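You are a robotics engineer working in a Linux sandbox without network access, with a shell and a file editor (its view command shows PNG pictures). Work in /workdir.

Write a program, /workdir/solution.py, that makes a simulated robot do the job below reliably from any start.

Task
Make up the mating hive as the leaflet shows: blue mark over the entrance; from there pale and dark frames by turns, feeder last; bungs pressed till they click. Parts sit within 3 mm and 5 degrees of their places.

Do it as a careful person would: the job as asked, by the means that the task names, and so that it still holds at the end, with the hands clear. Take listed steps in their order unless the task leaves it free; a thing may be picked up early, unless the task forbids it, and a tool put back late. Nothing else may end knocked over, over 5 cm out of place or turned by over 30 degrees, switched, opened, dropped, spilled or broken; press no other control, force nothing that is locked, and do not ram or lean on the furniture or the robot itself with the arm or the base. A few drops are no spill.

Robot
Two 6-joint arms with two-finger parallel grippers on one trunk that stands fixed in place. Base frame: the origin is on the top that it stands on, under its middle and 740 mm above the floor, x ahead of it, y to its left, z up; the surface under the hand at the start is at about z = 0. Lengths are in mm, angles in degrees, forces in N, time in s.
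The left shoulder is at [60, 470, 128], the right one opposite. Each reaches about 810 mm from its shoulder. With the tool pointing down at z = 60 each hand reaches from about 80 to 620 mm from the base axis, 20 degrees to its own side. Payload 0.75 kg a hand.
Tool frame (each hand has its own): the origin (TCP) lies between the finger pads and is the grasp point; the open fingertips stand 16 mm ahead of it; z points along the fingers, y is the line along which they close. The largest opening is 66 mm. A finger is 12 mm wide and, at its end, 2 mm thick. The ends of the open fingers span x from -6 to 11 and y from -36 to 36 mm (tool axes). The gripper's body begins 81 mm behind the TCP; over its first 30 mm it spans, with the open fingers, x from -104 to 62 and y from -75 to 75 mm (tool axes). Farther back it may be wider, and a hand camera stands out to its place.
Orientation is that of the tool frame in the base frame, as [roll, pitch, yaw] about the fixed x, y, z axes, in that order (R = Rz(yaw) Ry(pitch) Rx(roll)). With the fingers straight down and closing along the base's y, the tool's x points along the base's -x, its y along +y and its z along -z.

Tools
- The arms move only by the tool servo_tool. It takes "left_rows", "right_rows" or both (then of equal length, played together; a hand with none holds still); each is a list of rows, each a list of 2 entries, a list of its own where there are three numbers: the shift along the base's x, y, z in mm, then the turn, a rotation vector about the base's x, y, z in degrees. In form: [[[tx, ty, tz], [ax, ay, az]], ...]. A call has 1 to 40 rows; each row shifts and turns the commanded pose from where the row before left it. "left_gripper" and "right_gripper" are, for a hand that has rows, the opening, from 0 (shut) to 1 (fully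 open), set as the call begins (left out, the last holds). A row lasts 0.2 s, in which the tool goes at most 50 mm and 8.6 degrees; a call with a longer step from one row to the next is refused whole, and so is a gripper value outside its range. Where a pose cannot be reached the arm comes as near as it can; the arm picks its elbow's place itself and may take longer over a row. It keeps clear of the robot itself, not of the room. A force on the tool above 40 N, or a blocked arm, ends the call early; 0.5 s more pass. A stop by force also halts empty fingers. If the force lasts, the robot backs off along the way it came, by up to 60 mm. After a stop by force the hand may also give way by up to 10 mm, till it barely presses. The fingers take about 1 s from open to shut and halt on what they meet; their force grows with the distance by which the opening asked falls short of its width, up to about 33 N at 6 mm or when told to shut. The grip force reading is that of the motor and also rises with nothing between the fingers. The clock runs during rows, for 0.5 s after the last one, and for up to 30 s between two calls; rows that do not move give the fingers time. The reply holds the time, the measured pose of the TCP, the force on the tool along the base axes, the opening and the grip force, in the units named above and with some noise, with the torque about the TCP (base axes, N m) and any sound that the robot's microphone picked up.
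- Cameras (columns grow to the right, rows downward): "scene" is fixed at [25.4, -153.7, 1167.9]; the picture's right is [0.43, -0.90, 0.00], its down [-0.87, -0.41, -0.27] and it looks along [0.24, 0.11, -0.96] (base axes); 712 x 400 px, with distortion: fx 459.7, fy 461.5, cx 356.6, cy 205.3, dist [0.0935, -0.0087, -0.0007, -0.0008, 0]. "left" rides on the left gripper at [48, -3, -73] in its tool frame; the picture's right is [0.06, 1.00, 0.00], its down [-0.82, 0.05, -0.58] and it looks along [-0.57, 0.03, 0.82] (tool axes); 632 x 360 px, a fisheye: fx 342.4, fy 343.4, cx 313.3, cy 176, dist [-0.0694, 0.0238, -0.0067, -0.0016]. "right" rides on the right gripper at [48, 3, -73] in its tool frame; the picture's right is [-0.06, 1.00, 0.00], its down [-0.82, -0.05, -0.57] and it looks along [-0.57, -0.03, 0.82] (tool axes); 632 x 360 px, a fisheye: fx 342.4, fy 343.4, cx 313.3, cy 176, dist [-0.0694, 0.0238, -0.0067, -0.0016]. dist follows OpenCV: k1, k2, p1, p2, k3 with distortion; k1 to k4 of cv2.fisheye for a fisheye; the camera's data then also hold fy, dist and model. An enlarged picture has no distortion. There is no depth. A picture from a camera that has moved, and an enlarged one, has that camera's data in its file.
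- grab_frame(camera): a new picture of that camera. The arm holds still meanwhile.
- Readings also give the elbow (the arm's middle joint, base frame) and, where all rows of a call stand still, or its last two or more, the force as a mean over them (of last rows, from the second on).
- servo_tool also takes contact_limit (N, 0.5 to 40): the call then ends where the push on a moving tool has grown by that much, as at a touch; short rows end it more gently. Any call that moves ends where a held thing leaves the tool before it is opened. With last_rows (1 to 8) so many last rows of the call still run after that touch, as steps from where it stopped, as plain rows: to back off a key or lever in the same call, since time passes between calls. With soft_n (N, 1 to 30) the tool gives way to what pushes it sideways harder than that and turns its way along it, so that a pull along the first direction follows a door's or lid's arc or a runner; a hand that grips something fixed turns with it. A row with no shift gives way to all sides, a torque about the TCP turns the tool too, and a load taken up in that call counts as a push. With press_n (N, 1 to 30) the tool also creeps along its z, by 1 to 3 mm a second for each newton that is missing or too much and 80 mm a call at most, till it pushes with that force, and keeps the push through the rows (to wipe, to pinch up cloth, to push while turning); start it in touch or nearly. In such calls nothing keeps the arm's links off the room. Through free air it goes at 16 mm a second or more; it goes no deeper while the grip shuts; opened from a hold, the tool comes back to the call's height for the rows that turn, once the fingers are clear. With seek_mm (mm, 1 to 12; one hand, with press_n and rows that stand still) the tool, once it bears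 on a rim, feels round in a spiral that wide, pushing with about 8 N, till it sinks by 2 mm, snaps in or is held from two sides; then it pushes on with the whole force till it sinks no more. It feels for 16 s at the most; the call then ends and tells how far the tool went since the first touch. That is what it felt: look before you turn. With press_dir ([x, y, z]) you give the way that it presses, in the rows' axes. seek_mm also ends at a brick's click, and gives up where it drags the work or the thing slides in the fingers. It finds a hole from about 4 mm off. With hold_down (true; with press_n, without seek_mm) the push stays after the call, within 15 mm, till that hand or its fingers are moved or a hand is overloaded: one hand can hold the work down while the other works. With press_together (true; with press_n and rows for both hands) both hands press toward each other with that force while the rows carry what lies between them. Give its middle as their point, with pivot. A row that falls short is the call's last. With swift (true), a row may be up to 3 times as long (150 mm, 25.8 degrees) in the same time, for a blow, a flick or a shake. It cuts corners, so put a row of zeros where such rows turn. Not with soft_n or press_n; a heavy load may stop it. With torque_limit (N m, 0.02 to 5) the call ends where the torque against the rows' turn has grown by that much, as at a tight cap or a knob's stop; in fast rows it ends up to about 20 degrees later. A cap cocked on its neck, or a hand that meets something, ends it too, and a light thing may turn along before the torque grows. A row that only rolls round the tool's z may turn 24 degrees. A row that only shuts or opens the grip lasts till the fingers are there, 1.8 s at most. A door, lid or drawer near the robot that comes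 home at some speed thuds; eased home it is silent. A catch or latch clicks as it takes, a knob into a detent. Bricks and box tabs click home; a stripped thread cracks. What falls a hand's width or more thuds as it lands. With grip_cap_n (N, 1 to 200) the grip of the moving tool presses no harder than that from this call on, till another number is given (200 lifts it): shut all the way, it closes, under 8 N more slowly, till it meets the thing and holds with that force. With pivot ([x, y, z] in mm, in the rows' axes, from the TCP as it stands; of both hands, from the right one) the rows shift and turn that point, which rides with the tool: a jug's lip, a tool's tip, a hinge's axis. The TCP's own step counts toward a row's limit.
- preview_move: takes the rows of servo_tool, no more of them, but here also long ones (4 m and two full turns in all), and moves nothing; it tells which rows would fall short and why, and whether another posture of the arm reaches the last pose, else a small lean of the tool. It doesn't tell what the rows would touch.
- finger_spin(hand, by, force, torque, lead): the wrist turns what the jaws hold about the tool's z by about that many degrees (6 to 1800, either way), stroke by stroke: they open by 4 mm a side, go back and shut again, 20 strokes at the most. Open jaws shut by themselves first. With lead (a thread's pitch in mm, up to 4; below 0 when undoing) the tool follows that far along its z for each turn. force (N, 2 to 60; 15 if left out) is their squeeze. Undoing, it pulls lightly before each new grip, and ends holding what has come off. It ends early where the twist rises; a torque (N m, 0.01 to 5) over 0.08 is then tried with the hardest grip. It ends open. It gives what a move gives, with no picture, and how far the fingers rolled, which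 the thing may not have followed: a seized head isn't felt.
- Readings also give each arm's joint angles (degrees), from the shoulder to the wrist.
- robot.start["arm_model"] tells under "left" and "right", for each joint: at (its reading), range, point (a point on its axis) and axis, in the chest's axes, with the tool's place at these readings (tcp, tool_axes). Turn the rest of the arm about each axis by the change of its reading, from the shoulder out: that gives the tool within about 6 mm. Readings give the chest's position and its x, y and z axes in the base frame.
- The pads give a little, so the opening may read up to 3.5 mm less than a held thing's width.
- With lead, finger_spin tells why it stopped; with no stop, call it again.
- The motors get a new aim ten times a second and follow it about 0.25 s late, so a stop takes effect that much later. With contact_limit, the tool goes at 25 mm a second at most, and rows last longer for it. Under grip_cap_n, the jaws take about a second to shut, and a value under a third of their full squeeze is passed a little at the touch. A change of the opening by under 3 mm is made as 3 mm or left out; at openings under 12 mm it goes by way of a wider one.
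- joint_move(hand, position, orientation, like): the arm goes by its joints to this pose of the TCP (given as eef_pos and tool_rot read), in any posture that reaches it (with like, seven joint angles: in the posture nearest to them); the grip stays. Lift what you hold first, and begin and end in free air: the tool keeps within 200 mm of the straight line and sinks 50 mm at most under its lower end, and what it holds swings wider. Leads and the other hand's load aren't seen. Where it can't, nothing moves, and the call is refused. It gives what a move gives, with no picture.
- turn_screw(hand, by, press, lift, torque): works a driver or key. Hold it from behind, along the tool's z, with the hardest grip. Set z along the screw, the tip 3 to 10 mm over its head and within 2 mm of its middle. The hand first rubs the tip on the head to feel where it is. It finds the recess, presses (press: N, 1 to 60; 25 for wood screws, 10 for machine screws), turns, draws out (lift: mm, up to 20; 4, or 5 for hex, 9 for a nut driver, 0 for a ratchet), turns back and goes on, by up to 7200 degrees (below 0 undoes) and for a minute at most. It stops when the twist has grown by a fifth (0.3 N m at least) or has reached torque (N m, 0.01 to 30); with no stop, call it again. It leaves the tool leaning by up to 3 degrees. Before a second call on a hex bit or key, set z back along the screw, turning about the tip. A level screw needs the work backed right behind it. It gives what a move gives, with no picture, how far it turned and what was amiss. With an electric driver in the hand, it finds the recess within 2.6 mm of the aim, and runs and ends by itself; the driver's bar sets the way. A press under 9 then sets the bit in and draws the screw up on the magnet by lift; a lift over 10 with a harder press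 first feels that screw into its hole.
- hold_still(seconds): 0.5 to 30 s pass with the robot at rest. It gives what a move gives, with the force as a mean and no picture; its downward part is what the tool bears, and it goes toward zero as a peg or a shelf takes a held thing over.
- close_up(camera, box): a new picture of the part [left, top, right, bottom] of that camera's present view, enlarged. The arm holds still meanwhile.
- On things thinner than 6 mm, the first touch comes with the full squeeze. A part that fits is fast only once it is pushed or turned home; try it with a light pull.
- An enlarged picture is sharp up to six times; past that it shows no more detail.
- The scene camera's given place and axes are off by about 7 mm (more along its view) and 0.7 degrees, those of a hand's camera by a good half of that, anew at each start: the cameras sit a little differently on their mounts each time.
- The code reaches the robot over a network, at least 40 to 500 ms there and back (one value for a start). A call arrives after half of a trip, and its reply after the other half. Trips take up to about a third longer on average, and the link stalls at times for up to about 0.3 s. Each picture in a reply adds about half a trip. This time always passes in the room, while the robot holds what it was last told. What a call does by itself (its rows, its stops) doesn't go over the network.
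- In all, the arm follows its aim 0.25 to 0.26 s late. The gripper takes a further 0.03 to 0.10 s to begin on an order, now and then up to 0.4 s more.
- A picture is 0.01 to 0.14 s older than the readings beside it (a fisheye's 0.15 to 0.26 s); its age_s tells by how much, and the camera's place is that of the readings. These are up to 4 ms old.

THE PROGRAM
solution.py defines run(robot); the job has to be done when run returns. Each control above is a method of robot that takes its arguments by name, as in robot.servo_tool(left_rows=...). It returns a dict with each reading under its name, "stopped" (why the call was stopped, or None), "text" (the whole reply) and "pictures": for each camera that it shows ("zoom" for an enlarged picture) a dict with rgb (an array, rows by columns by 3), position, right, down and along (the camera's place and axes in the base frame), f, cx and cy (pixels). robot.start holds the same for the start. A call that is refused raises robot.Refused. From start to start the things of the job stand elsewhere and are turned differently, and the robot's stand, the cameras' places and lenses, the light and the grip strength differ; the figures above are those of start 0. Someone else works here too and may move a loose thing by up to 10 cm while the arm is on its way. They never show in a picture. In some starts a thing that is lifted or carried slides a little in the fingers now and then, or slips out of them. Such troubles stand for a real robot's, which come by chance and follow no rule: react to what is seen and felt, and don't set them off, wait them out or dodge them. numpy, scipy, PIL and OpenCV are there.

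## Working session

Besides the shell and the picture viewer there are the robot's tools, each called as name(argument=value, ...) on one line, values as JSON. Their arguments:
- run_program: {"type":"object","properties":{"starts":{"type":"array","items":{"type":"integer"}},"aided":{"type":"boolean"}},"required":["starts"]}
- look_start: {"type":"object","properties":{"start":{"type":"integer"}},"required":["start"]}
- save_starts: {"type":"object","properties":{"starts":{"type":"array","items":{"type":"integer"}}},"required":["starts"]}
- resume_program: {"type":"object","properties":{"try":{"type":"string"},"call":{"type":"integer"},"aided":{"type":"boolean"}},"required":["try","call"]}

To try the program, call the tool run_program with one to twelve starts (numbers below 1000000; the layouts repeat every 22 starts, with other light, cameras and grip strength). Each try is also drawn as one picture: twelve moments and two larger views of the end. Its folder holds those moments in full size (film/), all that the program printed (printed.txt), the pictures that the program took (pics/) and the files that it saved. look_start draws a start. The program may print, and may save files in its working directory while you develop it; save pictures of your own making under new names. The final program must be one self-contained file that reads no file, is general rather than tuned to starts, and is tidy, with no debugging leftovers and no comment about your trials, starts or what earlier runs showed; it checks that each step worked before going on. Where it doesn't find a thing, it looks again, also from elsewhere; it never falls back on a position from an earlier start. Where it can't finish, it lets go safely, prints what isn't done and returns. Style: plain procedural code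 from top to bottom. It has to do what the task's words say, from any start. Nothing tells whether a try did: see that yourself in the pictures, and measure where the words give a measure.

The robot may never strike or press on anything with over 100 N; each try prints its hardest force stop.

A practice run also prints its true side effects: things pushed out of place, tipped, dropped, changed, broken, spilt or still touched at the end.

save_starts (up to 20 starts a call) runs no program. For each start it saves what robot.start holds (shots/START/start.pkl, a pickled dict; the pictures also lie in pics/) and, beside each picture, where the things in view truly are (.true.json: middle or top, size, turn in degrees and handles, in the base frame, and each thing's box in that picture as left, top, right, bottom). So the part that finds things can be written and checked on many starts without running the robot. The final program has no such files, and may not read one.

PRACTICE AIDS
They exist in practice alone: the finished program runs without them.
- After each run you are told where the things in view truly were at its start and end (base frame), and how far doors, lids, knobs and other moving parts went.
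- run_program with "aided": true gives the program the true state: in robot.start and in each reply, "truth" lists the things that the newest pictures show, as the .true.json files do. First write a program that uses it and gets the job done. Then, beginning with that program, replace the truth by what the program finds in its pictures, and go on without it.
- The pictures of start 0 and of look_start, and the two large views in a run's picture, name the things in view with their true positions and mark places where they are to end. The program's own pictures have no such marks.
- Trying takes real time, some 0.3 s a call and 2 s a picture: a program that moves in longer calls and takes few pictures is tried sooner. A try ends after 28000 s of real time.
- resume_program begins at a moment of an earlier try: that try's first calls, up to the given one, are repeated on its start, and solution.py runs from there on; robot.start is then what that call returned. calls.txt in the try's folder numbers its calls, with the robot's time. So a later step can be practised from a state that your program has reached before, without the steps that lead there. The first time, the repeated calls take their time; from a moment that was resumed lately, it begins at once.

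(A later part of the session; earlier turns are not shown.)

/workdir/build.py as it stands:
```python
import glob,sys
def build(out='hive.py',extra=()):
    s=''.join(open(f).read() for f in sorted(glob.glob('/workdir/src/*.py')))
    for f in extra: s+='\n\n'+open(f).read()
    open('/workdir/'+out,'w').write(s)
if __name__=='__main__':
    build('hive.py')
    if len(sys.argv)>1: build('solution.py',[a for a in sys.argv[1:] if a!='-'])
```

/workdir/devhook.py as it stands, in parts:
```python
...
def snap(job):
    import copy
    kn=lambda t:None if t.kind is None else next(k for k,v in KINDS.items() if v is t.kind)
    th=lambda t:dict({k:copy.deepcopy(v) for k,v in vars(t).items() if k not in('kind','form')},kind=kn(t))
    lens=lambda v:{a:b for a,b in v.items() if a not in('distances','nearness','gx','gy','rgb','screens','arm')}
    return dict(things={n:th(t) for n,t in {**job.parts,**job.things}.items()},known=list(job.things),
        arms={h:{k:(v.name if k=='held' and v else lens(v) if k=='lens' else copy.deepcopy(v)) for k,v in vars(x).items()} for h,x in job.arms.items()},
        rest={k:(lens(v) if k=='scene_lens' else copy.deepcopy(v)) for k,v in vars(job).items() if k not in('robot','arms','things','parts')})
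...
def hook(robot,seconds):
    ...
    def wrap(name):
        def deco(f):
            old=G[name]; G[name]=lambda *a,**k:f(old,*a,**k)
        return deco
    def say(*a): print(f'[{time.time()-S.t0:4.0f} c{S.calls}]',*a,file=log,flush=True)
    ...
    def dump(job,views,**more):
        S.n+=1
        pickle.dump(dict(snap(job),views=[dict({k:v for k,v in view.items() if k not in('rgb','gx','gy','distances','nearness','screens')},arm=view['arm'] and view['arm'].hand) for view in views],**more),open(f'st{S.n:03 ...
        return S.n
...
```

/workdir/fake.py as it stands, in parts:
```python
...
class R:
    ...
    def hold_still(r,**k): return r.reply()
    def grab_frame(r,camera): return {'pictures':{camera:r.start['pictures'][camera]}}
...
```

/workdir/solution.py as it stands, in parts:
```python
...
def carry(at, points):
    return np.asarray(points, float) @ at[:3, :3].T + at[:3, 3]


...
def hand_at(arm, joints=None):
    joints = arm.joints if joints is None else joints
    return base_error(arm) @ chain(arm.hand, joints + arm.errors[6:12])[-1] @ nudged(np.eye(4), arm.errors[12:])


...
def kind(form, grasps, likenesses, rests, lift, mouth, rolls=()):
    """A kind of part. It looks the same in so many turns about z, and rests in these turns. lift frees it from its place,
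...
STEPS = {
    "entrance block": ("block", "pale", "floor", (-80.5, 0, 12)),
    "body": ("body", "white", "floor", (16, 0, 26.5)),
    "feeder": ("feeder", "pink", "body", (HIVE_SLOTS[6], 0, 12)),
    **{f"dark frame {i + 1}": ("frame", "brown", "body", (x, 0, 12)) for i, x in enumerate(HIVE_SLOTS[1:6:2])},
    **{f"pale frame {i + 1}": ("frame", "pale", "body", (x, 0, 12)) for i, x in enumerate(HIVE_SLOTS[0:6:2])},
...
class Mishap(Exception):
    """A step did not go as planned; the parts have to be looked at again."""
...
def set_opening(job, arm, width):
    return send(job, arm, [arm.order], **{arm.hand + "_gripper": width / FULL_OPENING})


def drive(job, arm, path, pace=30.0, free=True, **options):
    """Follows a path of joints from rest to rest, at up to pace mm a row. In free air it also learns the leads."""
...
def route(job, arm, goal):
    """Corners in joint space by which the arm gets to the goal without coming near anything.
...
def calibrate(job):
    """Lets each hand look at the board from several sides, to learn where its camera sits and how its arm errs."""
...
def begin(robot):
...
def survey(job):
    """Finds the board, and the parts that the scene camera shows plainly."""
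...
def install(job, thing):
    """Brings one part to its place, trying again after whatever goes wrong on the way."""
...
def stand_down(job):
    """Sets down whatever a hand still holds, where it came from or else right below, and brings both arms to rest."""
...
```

```bash
cd /workdir; cat > x10.py <<'EOF'
# practice only: lets go of some parts once on their way, records views and truth, then tries the normal recovery
def run(robot):
    import time,pickle
    S=hook(robot,4600); rng=np.random.default_rng(int(abs(robot.start['pictures']['scene']['f'])*1000)); S.T=[]; S.drops=[]
    frames=[n for n in STEPS if STEPS[n][0] in('frame','feeder')]
    S.todo=set(rng.permutation(frames)[:4])|set(rng.permutation(['entrance block','inner cover','yellow bung','red bung','roof'])[:2])
    @S.wrap('travel')
    def _(old,job,arm,goal):
        t=arm.held
        if not t or t.name not in S.todo: return old(job,arm,goal)
        S.todo.remove(t.name); S.drops.append(t.name)
        C=route(job,arm,goal); P=np.concatenate([np.linspace(a,b,30) for a,b in zip(C,C[1:])])
        L=np.cumsum(np.linalg.norm(np.diff([hand_at(arm,q)[:2,3] for q in P],axis=0),axis=1)); share=rng.uniform(0.02,0.98)
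        drive(job,arm,P[:np.searchsorted(L,share*L[-1])+2],28)
        say('DROP',t.name,round(share,2),carry(hand_at(arm)@arm.grip,t.kind.middle).round())
        set_opening(job,arm,min(arm.width+8,66)); robot.hold_still(seconds=1); set_opening(job,arm,0)
        raise Mishap('let go on purpose')
    @S.wrap('hand_view')
    def _(old,*a,**k):
        v=old(*a,**k); S.T+=list(S.last.get('truth') or []); return v
    @S.wrap('seek_nearby')
    def _(old,job,overview,t,least):
        if least<0.25: raise KeyError('not found')
        pickle.dump(dict(snap(job),calls=S.calls),open(f"ck_seek{S.calls}.pkl",'wb'))
        S.T=list(robot.grab_frame(camera='scene').get('truth') or []); S.fallen_views=None; old(job,overview,t,least)
        if S.fallen_views: pickle.dump(dict(truth=S.T,board=S.board,ns=S.fallen_views,name=t.name),open(f'landed{S.fallen_views[0]:03d}.pkl','wb'))
    T=list(robot.start.get('truth') or []); job=begin(robot); survey(job)
    S.board=np.array(next((x['centre'] for x in T if x['name']=='hive work board'),np.round(job.things['board'].at[:3,3]/25)*25))*(1,1,0)
    calibrate(job); out=[]
    for name in STEPS:
        if name not in job.parts: continue
        try:
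            install(job,job.parts[name])
            if name in S.drops or S.moves>2: out.append(f'{name} ok{S.moves}')
        except (Mishap,robot.Refused,KeyError) as e:
            say('GAVEUP',name,e); out.append(name+': '+str(e)[:30]); stand_down(job)
            if name=='body': break
            for n in('inner cover','yellow bung','red bung') if name=='inner cover' else (name,): job.parts.pop(n,0)
    stand_down(job); print(out,round(time.time()-S.t0))
EOF
python3 build.py devhook.py x10.py && python3 -m py_compile solution.py && echo ok; cat t16.py | head -30; sed -n 1,40p t23.py
```

```text
ok
import dev,pickle,sys,time
from devworld import *
import hive
class Rob:
    def preview_move(s,**k): return {'text':'ok'}
def desc(h):
    z=h[:3,2]; return f"lean {np.degrees(np.arccos(-z[2])):.0f}@{np.degrees(np.arctan2(z[1],z[0])):.0f} roll {np.degrees(np.arcsin(h[2,1])):.0f} cam{'under' if h[2,0]<0 else 'top'}"
for s in map(int,sys.argv[1:]):
    job=SimpleNamespace(robot=Rob(),arms={h:new_arm(h) for h in OTHER},things=world(s))
    job.parts={n:t for n,t in job.things.items() if t.kind}
    for t in job.parts.values(): t.done=False
    st=pickle.load(open(f'shots/{s}/start.pkl','rb'))
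    for h,a in job.arms.items():
        a.joints=a.order=REST_JOINTS.copy(); v=make_view(st['pictures'][h]); a.lens=v; a.mount=inverse(read_tool(st,h))@v['given']
    F=job.things['floor'].at; B=F@pose((16,0,26.5)); C=B@pose((0,0,93))
    steps=[('block',F@pose((-81.5,0,12))),('body',B),('feeder',B@pose((78,0,12)))]+[(f'dark frame {i+1}',B@pose((HIVE_SLOTS[1+2*i],0,12))) for i in range(3)]+[(f'pale frame {i+1}',B@pose((HIVE_SLOTS[2*i],0,12))) for i in range(3)]+[('cover',C),('small bung',C@pose((-40,0,5))),('big bung',C@pose((62,0,5))),('roof',C@pose((0,0,14.5)))]
    print('start',s); hive.place_of=lambda job,t:dict(steps)[t.name]
    for name,goal in steps:
        if name not in job.things: continue
        th=job.things[name]
        for i in range(5 if len(sys.argv)<=4 or 'frame' not in name else 0):
            t0=time.time()
            try: m=next_move(job,th)
            except Mishap as e: print('  FAIL',e,round(time.time()-t0,1)); break
            t=m.thing; last=m.last and t is th
            if len(sys.argv)<=4 or not last or i or name=="block": print('  ',t.name,m.arm.hand,'w',m.width,'tip',carry(m.grasp,FINGERTIP).round(),desc(t.at@m.grasp),'->',desc(m.hand),'spare',joints_to(m.arm,shifted(m.hand,(0,0,t.kind.lift)))[1].round(),'palm',round(apart([(PALM,t.at@m.grasp)],obstacles(job,but=[t.name]),40)),round(apart([(PALM,m.hand)],obstacles(job,but=[t.name]),40)),'' if last else (m.place[:3,3].round().tolist(),m.place[:3,2].round().tolist(),round(yaw_of(m.place))),round(time.time()-t0,1))
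            t.at=t.home=m.place
            if last: break
        th.at=goal; th.done=True
import pickle,dev,devworld,sys,time,glob
from hive import *
import hive
NAME={'entrance block':'block','inner cover':'cover','yellow bung':'small bung','red bung':'big bung'}
oldp=hive.plainness; PL=[]
def pl(view,camera,form,at,*a):
    r=oldp(view,camera,form,at,*a); PL.append((r[0],at)); return r
hive.plainness=pl
for a in sys.argv[1:]:
    s=int(a.strip('s')); W=devworld.world(s%22)
    job=SimpleNamespace(arms={h:new_arm(h) for h in OTHER},things={},parts={n:new_thing(n,*v[:2]) for n,v in STEPS.items()},mark_seen=False,balances={})
    for arm in job.arms.values(): arm.joints=REST_JOINTS-(40,0,0,0,0,0)
    if a[0]=='s':
        st=pickle.load(open(f'shots/{s}/start.pkl','rb')); job.clicks=0; take_readings(job,st); v=dict(make_view(st['pictures']['scene']),arm=None)
    else: v=dict(make_view(stitched(pickle.load(open(sorted(glob.glob(f'runs/*_start{s}/tiles.pkl'))[0],'rb')))),arm=None)
    job.scene_camera=v['given']; screen_arms(job,v,v['given'])
    t=time.time(); ok=find_board(job,v); print(a,'board',ok,round(time.time()-t),ok and (job.things['floor'].at[:3,3]-W['floor'].at[:3,3]).round(1),ok and round(yaw_of(job.things['floor'].at),1),end='')
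    if not ok: print(); continue
    M=W['floor'].at@inverse(job.things['floor'].at); read_rack(job,v); print('  rack',''.join(n[0] for n in sorted(list(job.things)[2:],key=lambda n:job.things[n].at[0,3])))
    for n in ('inner cover','roof','body','entrance block','red bung','yellow bung'):
        PL.clear(); t=time.time(); th=job.parts[n]; ok=locate(job,v,th,np.inf,.3); w=W[NAME.get(n,n)]
        d=lambda at:carry(M@at,th.kind.middle)-carry(w.at,th.kind.middle)
        print(f'   {n:15s}',ok,round(time.time()-t),'true %.2f false %.2f'%tuple(max([0]+[r for r,at in PL if (np.linalg.norm(d(at))<12)==k]) for k in(True,False)),ok and d(th.at).round(),ok and (round(np.degrees(np.arccos(min(1,th.at[:3,2]@w.at[:3,2])))) if 'bung' in n else round(min(gap(M@th.at@l,w.at)[1] for l in th.kind.likenesses))),job.mark_seen if n=='body' else '')
```

```bash
cd /workdir && ls && wc -l src/* solution.py && cat x10.py && cat devhook.py
```

```text
__pycache__
build.py
cams006.pkl
cases.py
colours.pkl
dev.py
devhook.py
devworld.py
e1.py
e10.py
e11.py
e12.py
e13.py
e2.py
e3.py
e4.py
e5.py
e6.py
e7.py
e8.py
e9.py
ed.py
err9.pkl
fake.py
geo.py
geo1.pkl
hive.py
mkres.py
mock.py
mont.py
pics
proto.py
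refit.py
rep.py
runs
shots
solution.py
solution_clean_030.py
src
src_ctx4
src_ctx5
src_ctx6
src_ctx7
src_ctx8
start0
t1.py
t10.py
t11.py
t12.py
t13.py
t14.py
t15.py
t16.py
t17.py
t18.py
t19.py
t2.py
t20.py
t21.py
t22.py
t23.py
t24.py
t25.py
t26.py
t27.py
t28.py
t29.py
t3.py
t30.py
t31.py
t32.py
t32b.py
t33.py
t34.py
t35.py
t36.py
t37.py
t38.py
t39.py
t4.py
t40.py
t41.py
t42.py
t43.py
t44.py
t45.py
t46.py
t47.py
t48.py
t49.py
t5.py
t50.py
t51.py
t52.py
t53.py
t54.py
t55.py
t56.py
t57.py
t58.py
t6.py
t7.py
t8.py
t9.py
tab.py
truth.py
two.sh
undef.py
v
x1.py
x10.py
x2.py
x3.py
x4.py
x5.py
x6.py
x7.py
x8.py
x9.py
    83 src/a_poses.py
    82 src/b_shapes.py
    99 src/c_arms.py
   299 src/d_vision.py
   121 src/e_parts.py
   125 src/f_motion.py
   264 src/g_plan.py
   127 src/h_look.py
   299 src/i_survey.py
   164 src/i_tumble.py
   149 src/j_work.py
   188 src/k_job.py
  2202 solution.py
  4202 total
# practice only: lets go of some parts once on their way, records views and truth, then tries the normal recovery
def run(robot):
    import time,pickle
    S=hook(robot,4600); rng=np.random.default_rng(int(abs(robot.start['pictures']['scene']['f'])*1000)); S.T=[]; S.drops=[]
    frames=[n for n in STEPS if STEPS[n][0] in('frame','feeder')]
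    S.todo=set(rng.permutation(frames)[:4])|set(rng.permutation(['entrance block','inner cover','yellow bung','red bung','roof'])[:2])
    @S.wrap('travel')
    def _(old,job,arm,goal):
        t=arm.held
        if not t or t.name not in S.todo: return old(job,arm,goal)
        S.todo.remove(t.name); S.drops.append(t.name)
        C=route(job,arm,goal); P=np.concatenate([np.linspace(a,b,30) for a,b in zip(C,C[1:])])
        L=np.cumsum(np.linalg.norm(np.diff([hand_at(arm,q)[:2,3] for q in P],axis=0),axis=1)); share=rng.uniform(0.02,0.98)
        drive(job,arm,P[:np.searchsorted(L,share*L[-1])+2],28)
        say('DROP',t.name,round(share,2),carry(hand_at(arm)@arm.grip,t.kind.middle).round())
        set_opening(job,arm,min(arm.width+8,66)); robot.hold_still(seconds=1); set_opening(job,arm,0)
        raise Mishap('let go on purpose')
    @S.wrap('hand_view')
    def _(old,*a,**k):
        v=old(*a,**k); S.T+=list(S.last.get('truth') or []); return v
    @S.wrap('seek_nearby')
    def _(old,job,overview,t,least):
        if least<0.25: raise KeyError('not found')
        pickle.dump(dict(snap(job),calls=S.calls),open(f"ck_seek{S.calls}.pkl",'wb'))
        S.T=list(robot.grab_frame(camera='scene').get('truth') or []); S.fallen_views=None; old(job,overview,t,least)
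        if S.fallen_views: pickle.dump(dict(truth=S.T,board=S.board,ns=S.fallen_views,name=t.name),open(f'landed{S.fallen_views[0]:03d}.pkl','wb'))
    T=list(robot.start.get('truth') or []); job=begin(robot); survey(job)
    S.board=np.array(next((x['centre'] for x in T if x['name']=='hive work board'),np.round(job.things['board'].at[:3,3]/25)*25))*(1,1,0)
    calibrate(job); out=[]
    for name in STEPS:
        if name not in job.parts: continue
        try:
            install(job,job.parts[name])
            if name in S.drops or S.moves>2: out.append(f'{name} ok{S.moves}')
        except (Mishap,robot.Refused,KeyError) as e:
            say('GAVEUP',name,e); out.append(name+': '+str(e)[:30]); stand_down(job)
            if name=='body': break
            for n in('inner cover','yellow bung','red bung') if name=='inner cover' else (name,): job.parts.pop(n,0)
    stand_down(job); print(out,round(time.time()-S.t0))
# practice only: logging hooks, appended to hive.py
def snap(job):
    import copy
    kn=lambda t:None if t.kind is None else next(k for k,v in KINDS.items() if v is t.kind)
    th=lambda t:dict({k:copy.deepcopy(v) for k,v in vars(t).items() if k not in('kind','form')},kind=kn(t))
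    lens=lambda v:{a:b for a,b in v.items() if a not in('distances','nearness','gx','gy','rgb','screens','arm')}
    return dict(things={n:th(t) for n,t in {**job.parts,**job.things}.items()},known=list(job.things),
        arms={h:{k:(v.name if k=='held' and v else lens(v) if k=='lens' else copy.deepcopy(v)) for k,v in vars(x).items()} for h,x in job.arms.items()},
        rest={k:(lens(v) if k=='scene_lens' else copy.deepcopy(v)) for k,v in vars(job).items() if k not in('robot','arms','things','parts')})
def unsnap(robot,st):
    job=SimpleNamespace(robot=robot,arms={},**{'clicks':0,**st['rest']}); T={}
    for n,t in st['things'].items():
        k=KINDS.get(STEPS[n][0] if n in STEPS else t['kind']); T[n]=SimpleNamespace(**dict(vars(new_thing(n,STEPS[n][0] if n in STEPS else None,None)),**dict(t,kind=k,form=k.form if k else BOARD)))
    job.parts={n:T[n] for n in STEPS if n in T}; job.things={n:T[n] for n in st['known']}
    for h,x in st['arms'].items():
        arm=job.arms[h]=SimpleNamespace(**dict(vars(new_arm(h)),**dict(x,held=T[x['held']] if x['held'] else None)))
        arm.lens=dict(arm.lens,screens=[(fingers(FULL_OPENING),inverse(arm.mount))])
        if 'rgb' not in arm.lens: arm.lens['rgb']=None
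    return job
def restore(robot,path):
    import pickle
    st=pickle.load(open(path,'rb')); DEV.calls=st.get('calls',0); return unsnap(robot,st)
def overlay(view,camera,things,focus):
    im=np.clip(view['rgb'],0,255).astype(np.uint8)[...,::-1].copy()
    for n,(form,at,seen) in things.items():
        if seen:
            p,w=outline(view,camera,form,at,[(f,a) for m,(f,a,_) in things.items() if m!=n])
            if len(p):
                for q in traces(view,inverse(camera)@at,p,w)[0]: cv2.circle(im,tuple(np.round(q*16).astype(int)),11,(255,0,255) if n==focus else (255,160,0),-1,cv2.LINE_AA,4)
    return im
def hook(robot,seconds):
    import sys,time,pickle,traceback; sys.path.insert(0,'/workdir')
    import dev; dev.watchdog(seconds); G=globals(); S=SimpleNamespace(n=0,t0=time.time(),calls=0,push=0,w=0,notes=[],depth=0); G['DEV']=S
    log=open('log.txt','w')
    def wrap(name):
        def deco(f):
            old=G[name]; G[name]=lambda *a,**k:f(old,*a,**k)
        return deco
    def say(*a): print(f'[{time.time()-S.t0:4.0f} c{S.calls}]',*a,file=log,flush=True)
    G['say']=say
    for m in ('servo_tool','joint_move','grab_frame','close_up','preview_move','hold_still'):
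        def count(m=m,old=getattr(robot,m)):
            def f(**k):
                try: r=old(**k)
                except robot.Refused as e: say('   REFUSED',m,str(e)[:200]); raise
                finally: S.calls+=1
                S.last=r
                if r.get('heard'): say('   SOUND',r['heard'])
                if r.get('stopped'): say('   STOPPED',r['stopped'],'|',r['text'][:300].replace('\n',' '))
                return r
            return f
        setattr(robot,m,count())
    def dump(job,views,**more):
        S.n+=1
        pickle.dump(dict(snap(job),views=[dict({k:v for k,v in view.items() if k not in('rgb','gx','gy','distances','nearness','screens')},arm=view['arm'] and view['arm'].hand) for view in views],**more),open(f'st{S.n:03d}.pkl','wb'))
        return S.n
    S.dump,S.wrap=dump,wrap
    @wrap('hand_view')
    def _(old,*a,**k):
        v=old(*a,**k); v['call']=S.calls; return v
    @wrap('scene_view')
    def _(old,job):
        v=old(job); v['call']=S.calls; return v
    @wrap('stitched')
    def _(old,pics):
        p=old(pics); cv2.imwrite(f'mosaic{S.calls}.png',np.clip(p['rgb'],0,255).astype(np.uint8)[...,::-1]); return p
    @wrap('look')
    def _(old,job,views,thing=None,doubt=None):
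        before=[v['arm'] and hand_at(v['arm']) for v in views]; at=thing.at if thing else None
        n=dump(job,views,thing=thing and thing.name,doubt=doubt)
        items=old(job,views,thing,doubt); out=f'  look{n}'
        for i,v in enumerate(views):
            if thing: cv2.imwrite(f'ov{n:03d}_{i}.jpg',overlay(v,items[i]['at'],{k:(t['form'],t['at'],t['seen']) for k,t in items.items() if t['form']},thing.name))
            out+=f" {v['arm'].hand[0] if v['arm'] else 's'}:{items[i]['count']}/{items[i]['score']:.2f}"
            if v['arm']: e=twist_to(hand_at(v['arm']),before[i]); out+=f" d{np.linalg.norm(e[:3]):.1f}/{np.linalg.norm(e[3:])/DEG:.1f}"
        if thing:
            r=items[thing.name]; e=twist_to(r['at'],at); out+=f" | {thing.name} {r['count']}/{r['score']:.2f} at{r['at'][:3,3].round(1)} d{e[:3].round(1)}{(e[3:]/DEG).round(1)}"
        say(out); return items
    @wrap('plainest')
    def _(old,*a):
        S.best=old(*a); return S.best
    @wrap('locate')
    def _(old,job,view,thing,radius,least):
        camera_of(job,view); at=thing.at; n=dump(job,[view],thing=thing.name,radius=radius,least=least); ok=old(job,view,thing,radius,least); b=S.best; out=''
        if 'at' in b:
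            m=carry(b['at'],thing.kind.middle); out=f"{b['count']}/{b['score']:.2f} mid{m.round(1)} up{b['at'][2,:3].round(2)} yaw{yaw_of(b['at']):.0f}"+('' if at is None else f" d{(m-carry(at,thing.kind.middle)).round(1)}")
            if view['arm']: cv2.imwrite(f'ov{n:03d}_0.jpg',overlay(view,view['camera'],{**{k:(t.form,t.at,t.firm) for k,t in job.things.items()},thing.name:(thing.form,b['at'],True)},thing.name))
        say(f"  locate{n}",view['arm'].hand[0] if view['arm'] else 's',thing.name,radius,ok,f"plain {b['plain']:.2f}",out,'mark' if thing.form is BODY and job.mark_seen else ''); return ok
    @wrap('locate_fallen')
    def _(old,job,views,thing):
        ns=[]
        for v in views: camera_of(job,v); ns.append(dump(job,[v],thing=thing.name))
        old(job,views,thing); S.fallen_views=ns
        say('FALLEN',thing.name,ns,thing.name in job.things and (carry(thing.at,thing.kind.middle).round().tolist(),'tilt',round(np.degrees(np.arccos(thing.at[2,2])))))
    @wrap('find_board')
    def _(old,job,view):
        dump(job,[view]); ok=old(job,view); say('board',ok,ok and job.things['board'].at[:2,3].round(1),ok and round(yaw_of(job.things['board'].at),1)); return ok
    @wrap('read_rack')
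    def _(old,job,view):
        old(job,view); say('rack',''.join(t.name[0] for t in sorted((t for t in job.things.values() if t.hangs),key=lambda t:t.at[0,3])))
    @wrap('plan_move')
    def _(old,job,thing,goals,tight=False):
        n=dump(job,[],thing=thing.name,goals=goals); m=old(job,thing,goals,tight)
        if tight: say('   tight')
        if not m: say(f'PLAN{n}',thing.name,'none'); return m
        z=m.hand[:3,2]; zt=(thing.at@m.grasp)[:3,2]
        say(f'PLAN{n}',thing.name,m.arm.hand,'held' if m.arm.held else '','w',m.width,'tip',carry(m.grasp,FINGERTIP).round(),f"roll {np.degrees(np.arcsin((thing.at@m.grasp)[2,1])):.0f} lean {np.degrees(np.arccos(-zt[2])):.0f}>{np.degrees(np.arccos(-z[2])):.0f}@{np.degrees(np.arctan2(z[1],z[0])):.0f} cam{'under' if m.hand[2,0]<0 else 'top'}",'goal' if m.last else 'REST',m.place[:3,3].round(1)); return m
    @wrap('settle')
    def _(old,job,arm,goal,point=FINGERTIP,within=(.6,.6,1.5),**k):
        c=S.calls; old(job,arm,goal,point,within,**k); e=carry(hand_at(arm),point)-carry(goal,point)
        if (np.abs(e)>within).any(): say('   unsettled',e.round(1),round(gap(hand_at(arm),goal)[1],1))
    @wrap('lower')
    def _(old,job,arm,goal,*a,**k):
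        mid=carry(arm.grip,arm.held.kind.middle); S.steps=[]; S.err=lambda:(carry(hand_at(arm),mid)-carry(goal,mid)).round(1); e0=S.err()
        try: r=old(job,arm,goal,*a,**k)
        finally: st=S.steps; S.steps=None
        e=twist_to(hand_at(arm),goal); say('   lower',' '.join(','.join(f'{x:g}' for x in v) for v in [e0]+st+[S.err()]),(e[3:]/DEG).round(1),'F',S.last.get(arm.hand+'_force'),'w',arm.width); return r
    @wrap('check_hold')
    def _(old,arm,width):
        if abs(arm.width-S.w)>0.25: say('   width',arm.width,'of',width)
        S.w=arm.width; old(arm,width)
    @wrap('drive')
    def _(old,job,arm,path,pace=30.0,free=True,**k):
        rec=dict(c=S.calls,hand=arm.hand,held=arm.held and arm.held.name,path=np.array(path),q0=arm.joints,o0=arm.order,lead=arm.lead.copy(),free=free,pace=pace,by=[f.name for f in traceback.extract_stack() if f.name not in('_','<lambda>','f')][-3:])
        r=old(job,arm,path,pace,free,**k)
        with open('drives.pkl','ab') as f: pickle.dump(dict(rec,q1=arm.joints,o1=arm.order,F=r[arm.hand+'_force']),f)
        if getattr(S,'steps',None) is not None: S.steps.append(S.err())
        if np.abs(arm.joints-path[-1]).max()>3: say('   OFF',arm.hand,(arm.joints-path[-1]).round(1))
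        return r
    @wrap('send')
    def _(old,job,arm,orders,**k):
        r=old(job,arm,orders,**k)
        if S.push: S.push.append(f"{r[arm.hand+'_force'][2]:.0f}N:"+','.join(f'{x:.1f}' for x in carry(hand_at(arm),S.point)-carry(S.push[0],S.point)))
        return r
    @wrap('bear_down')
    def _(old,job,arm,forces,point=FINGERTIP,drag=(0,0)):
        S.push=[hand_at(arm)] if len(forces)>1 else 0; S.point=point
        try: old(job,arm,forces,point,drag)
        finally:
            if S.push: say('    push',np.round(drag,1),*S.push[1:])
            S.push=0
    @wrap('advance')
    def _(old,job,thing):
        S.moves+=1
        try: return old(job,thing)
        except (Mishap,robot.Refused) as e:
            say('MISHAP',e,'@',[f.name for f in traceback.extract_tb(e.__traceback__) if f.name not in('_','<lambda>','f')]); S.notes.append(f'{thing.name}: {str(e)[:70]}'); raise
    def save(job,tag):
        pickle.dump(dict(snap(job),calls=S.calls),open(f"ck_{tag.replace(' ','_')}.pkl",'wb')); say('CHECKPOINT',tag,'call',S.calls)
    @wrap('install')
    def _(old,job,thing):
        save(job,thing.name); S.moves=0; old(job,thing)
        e=twist_to(thing.at,min(place_of(job,thing)@thing.kind.likenesses,key=lambda a:gap(a,thing.at)[1])); say('DONE',thing.name,S.moves,e[:3].round(1),(e[3:]/DEG).round(1))
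        if S.moves>1: S.notes.append(f'{thing.name} x{S.moves}')
    return S
def resume(robot,path,first):
    job=restore(robot,path); steps=list(STEPS)
    for name in steps[steps.index(first):]: install(job,job.parts[name])
    stand_down(job)
```

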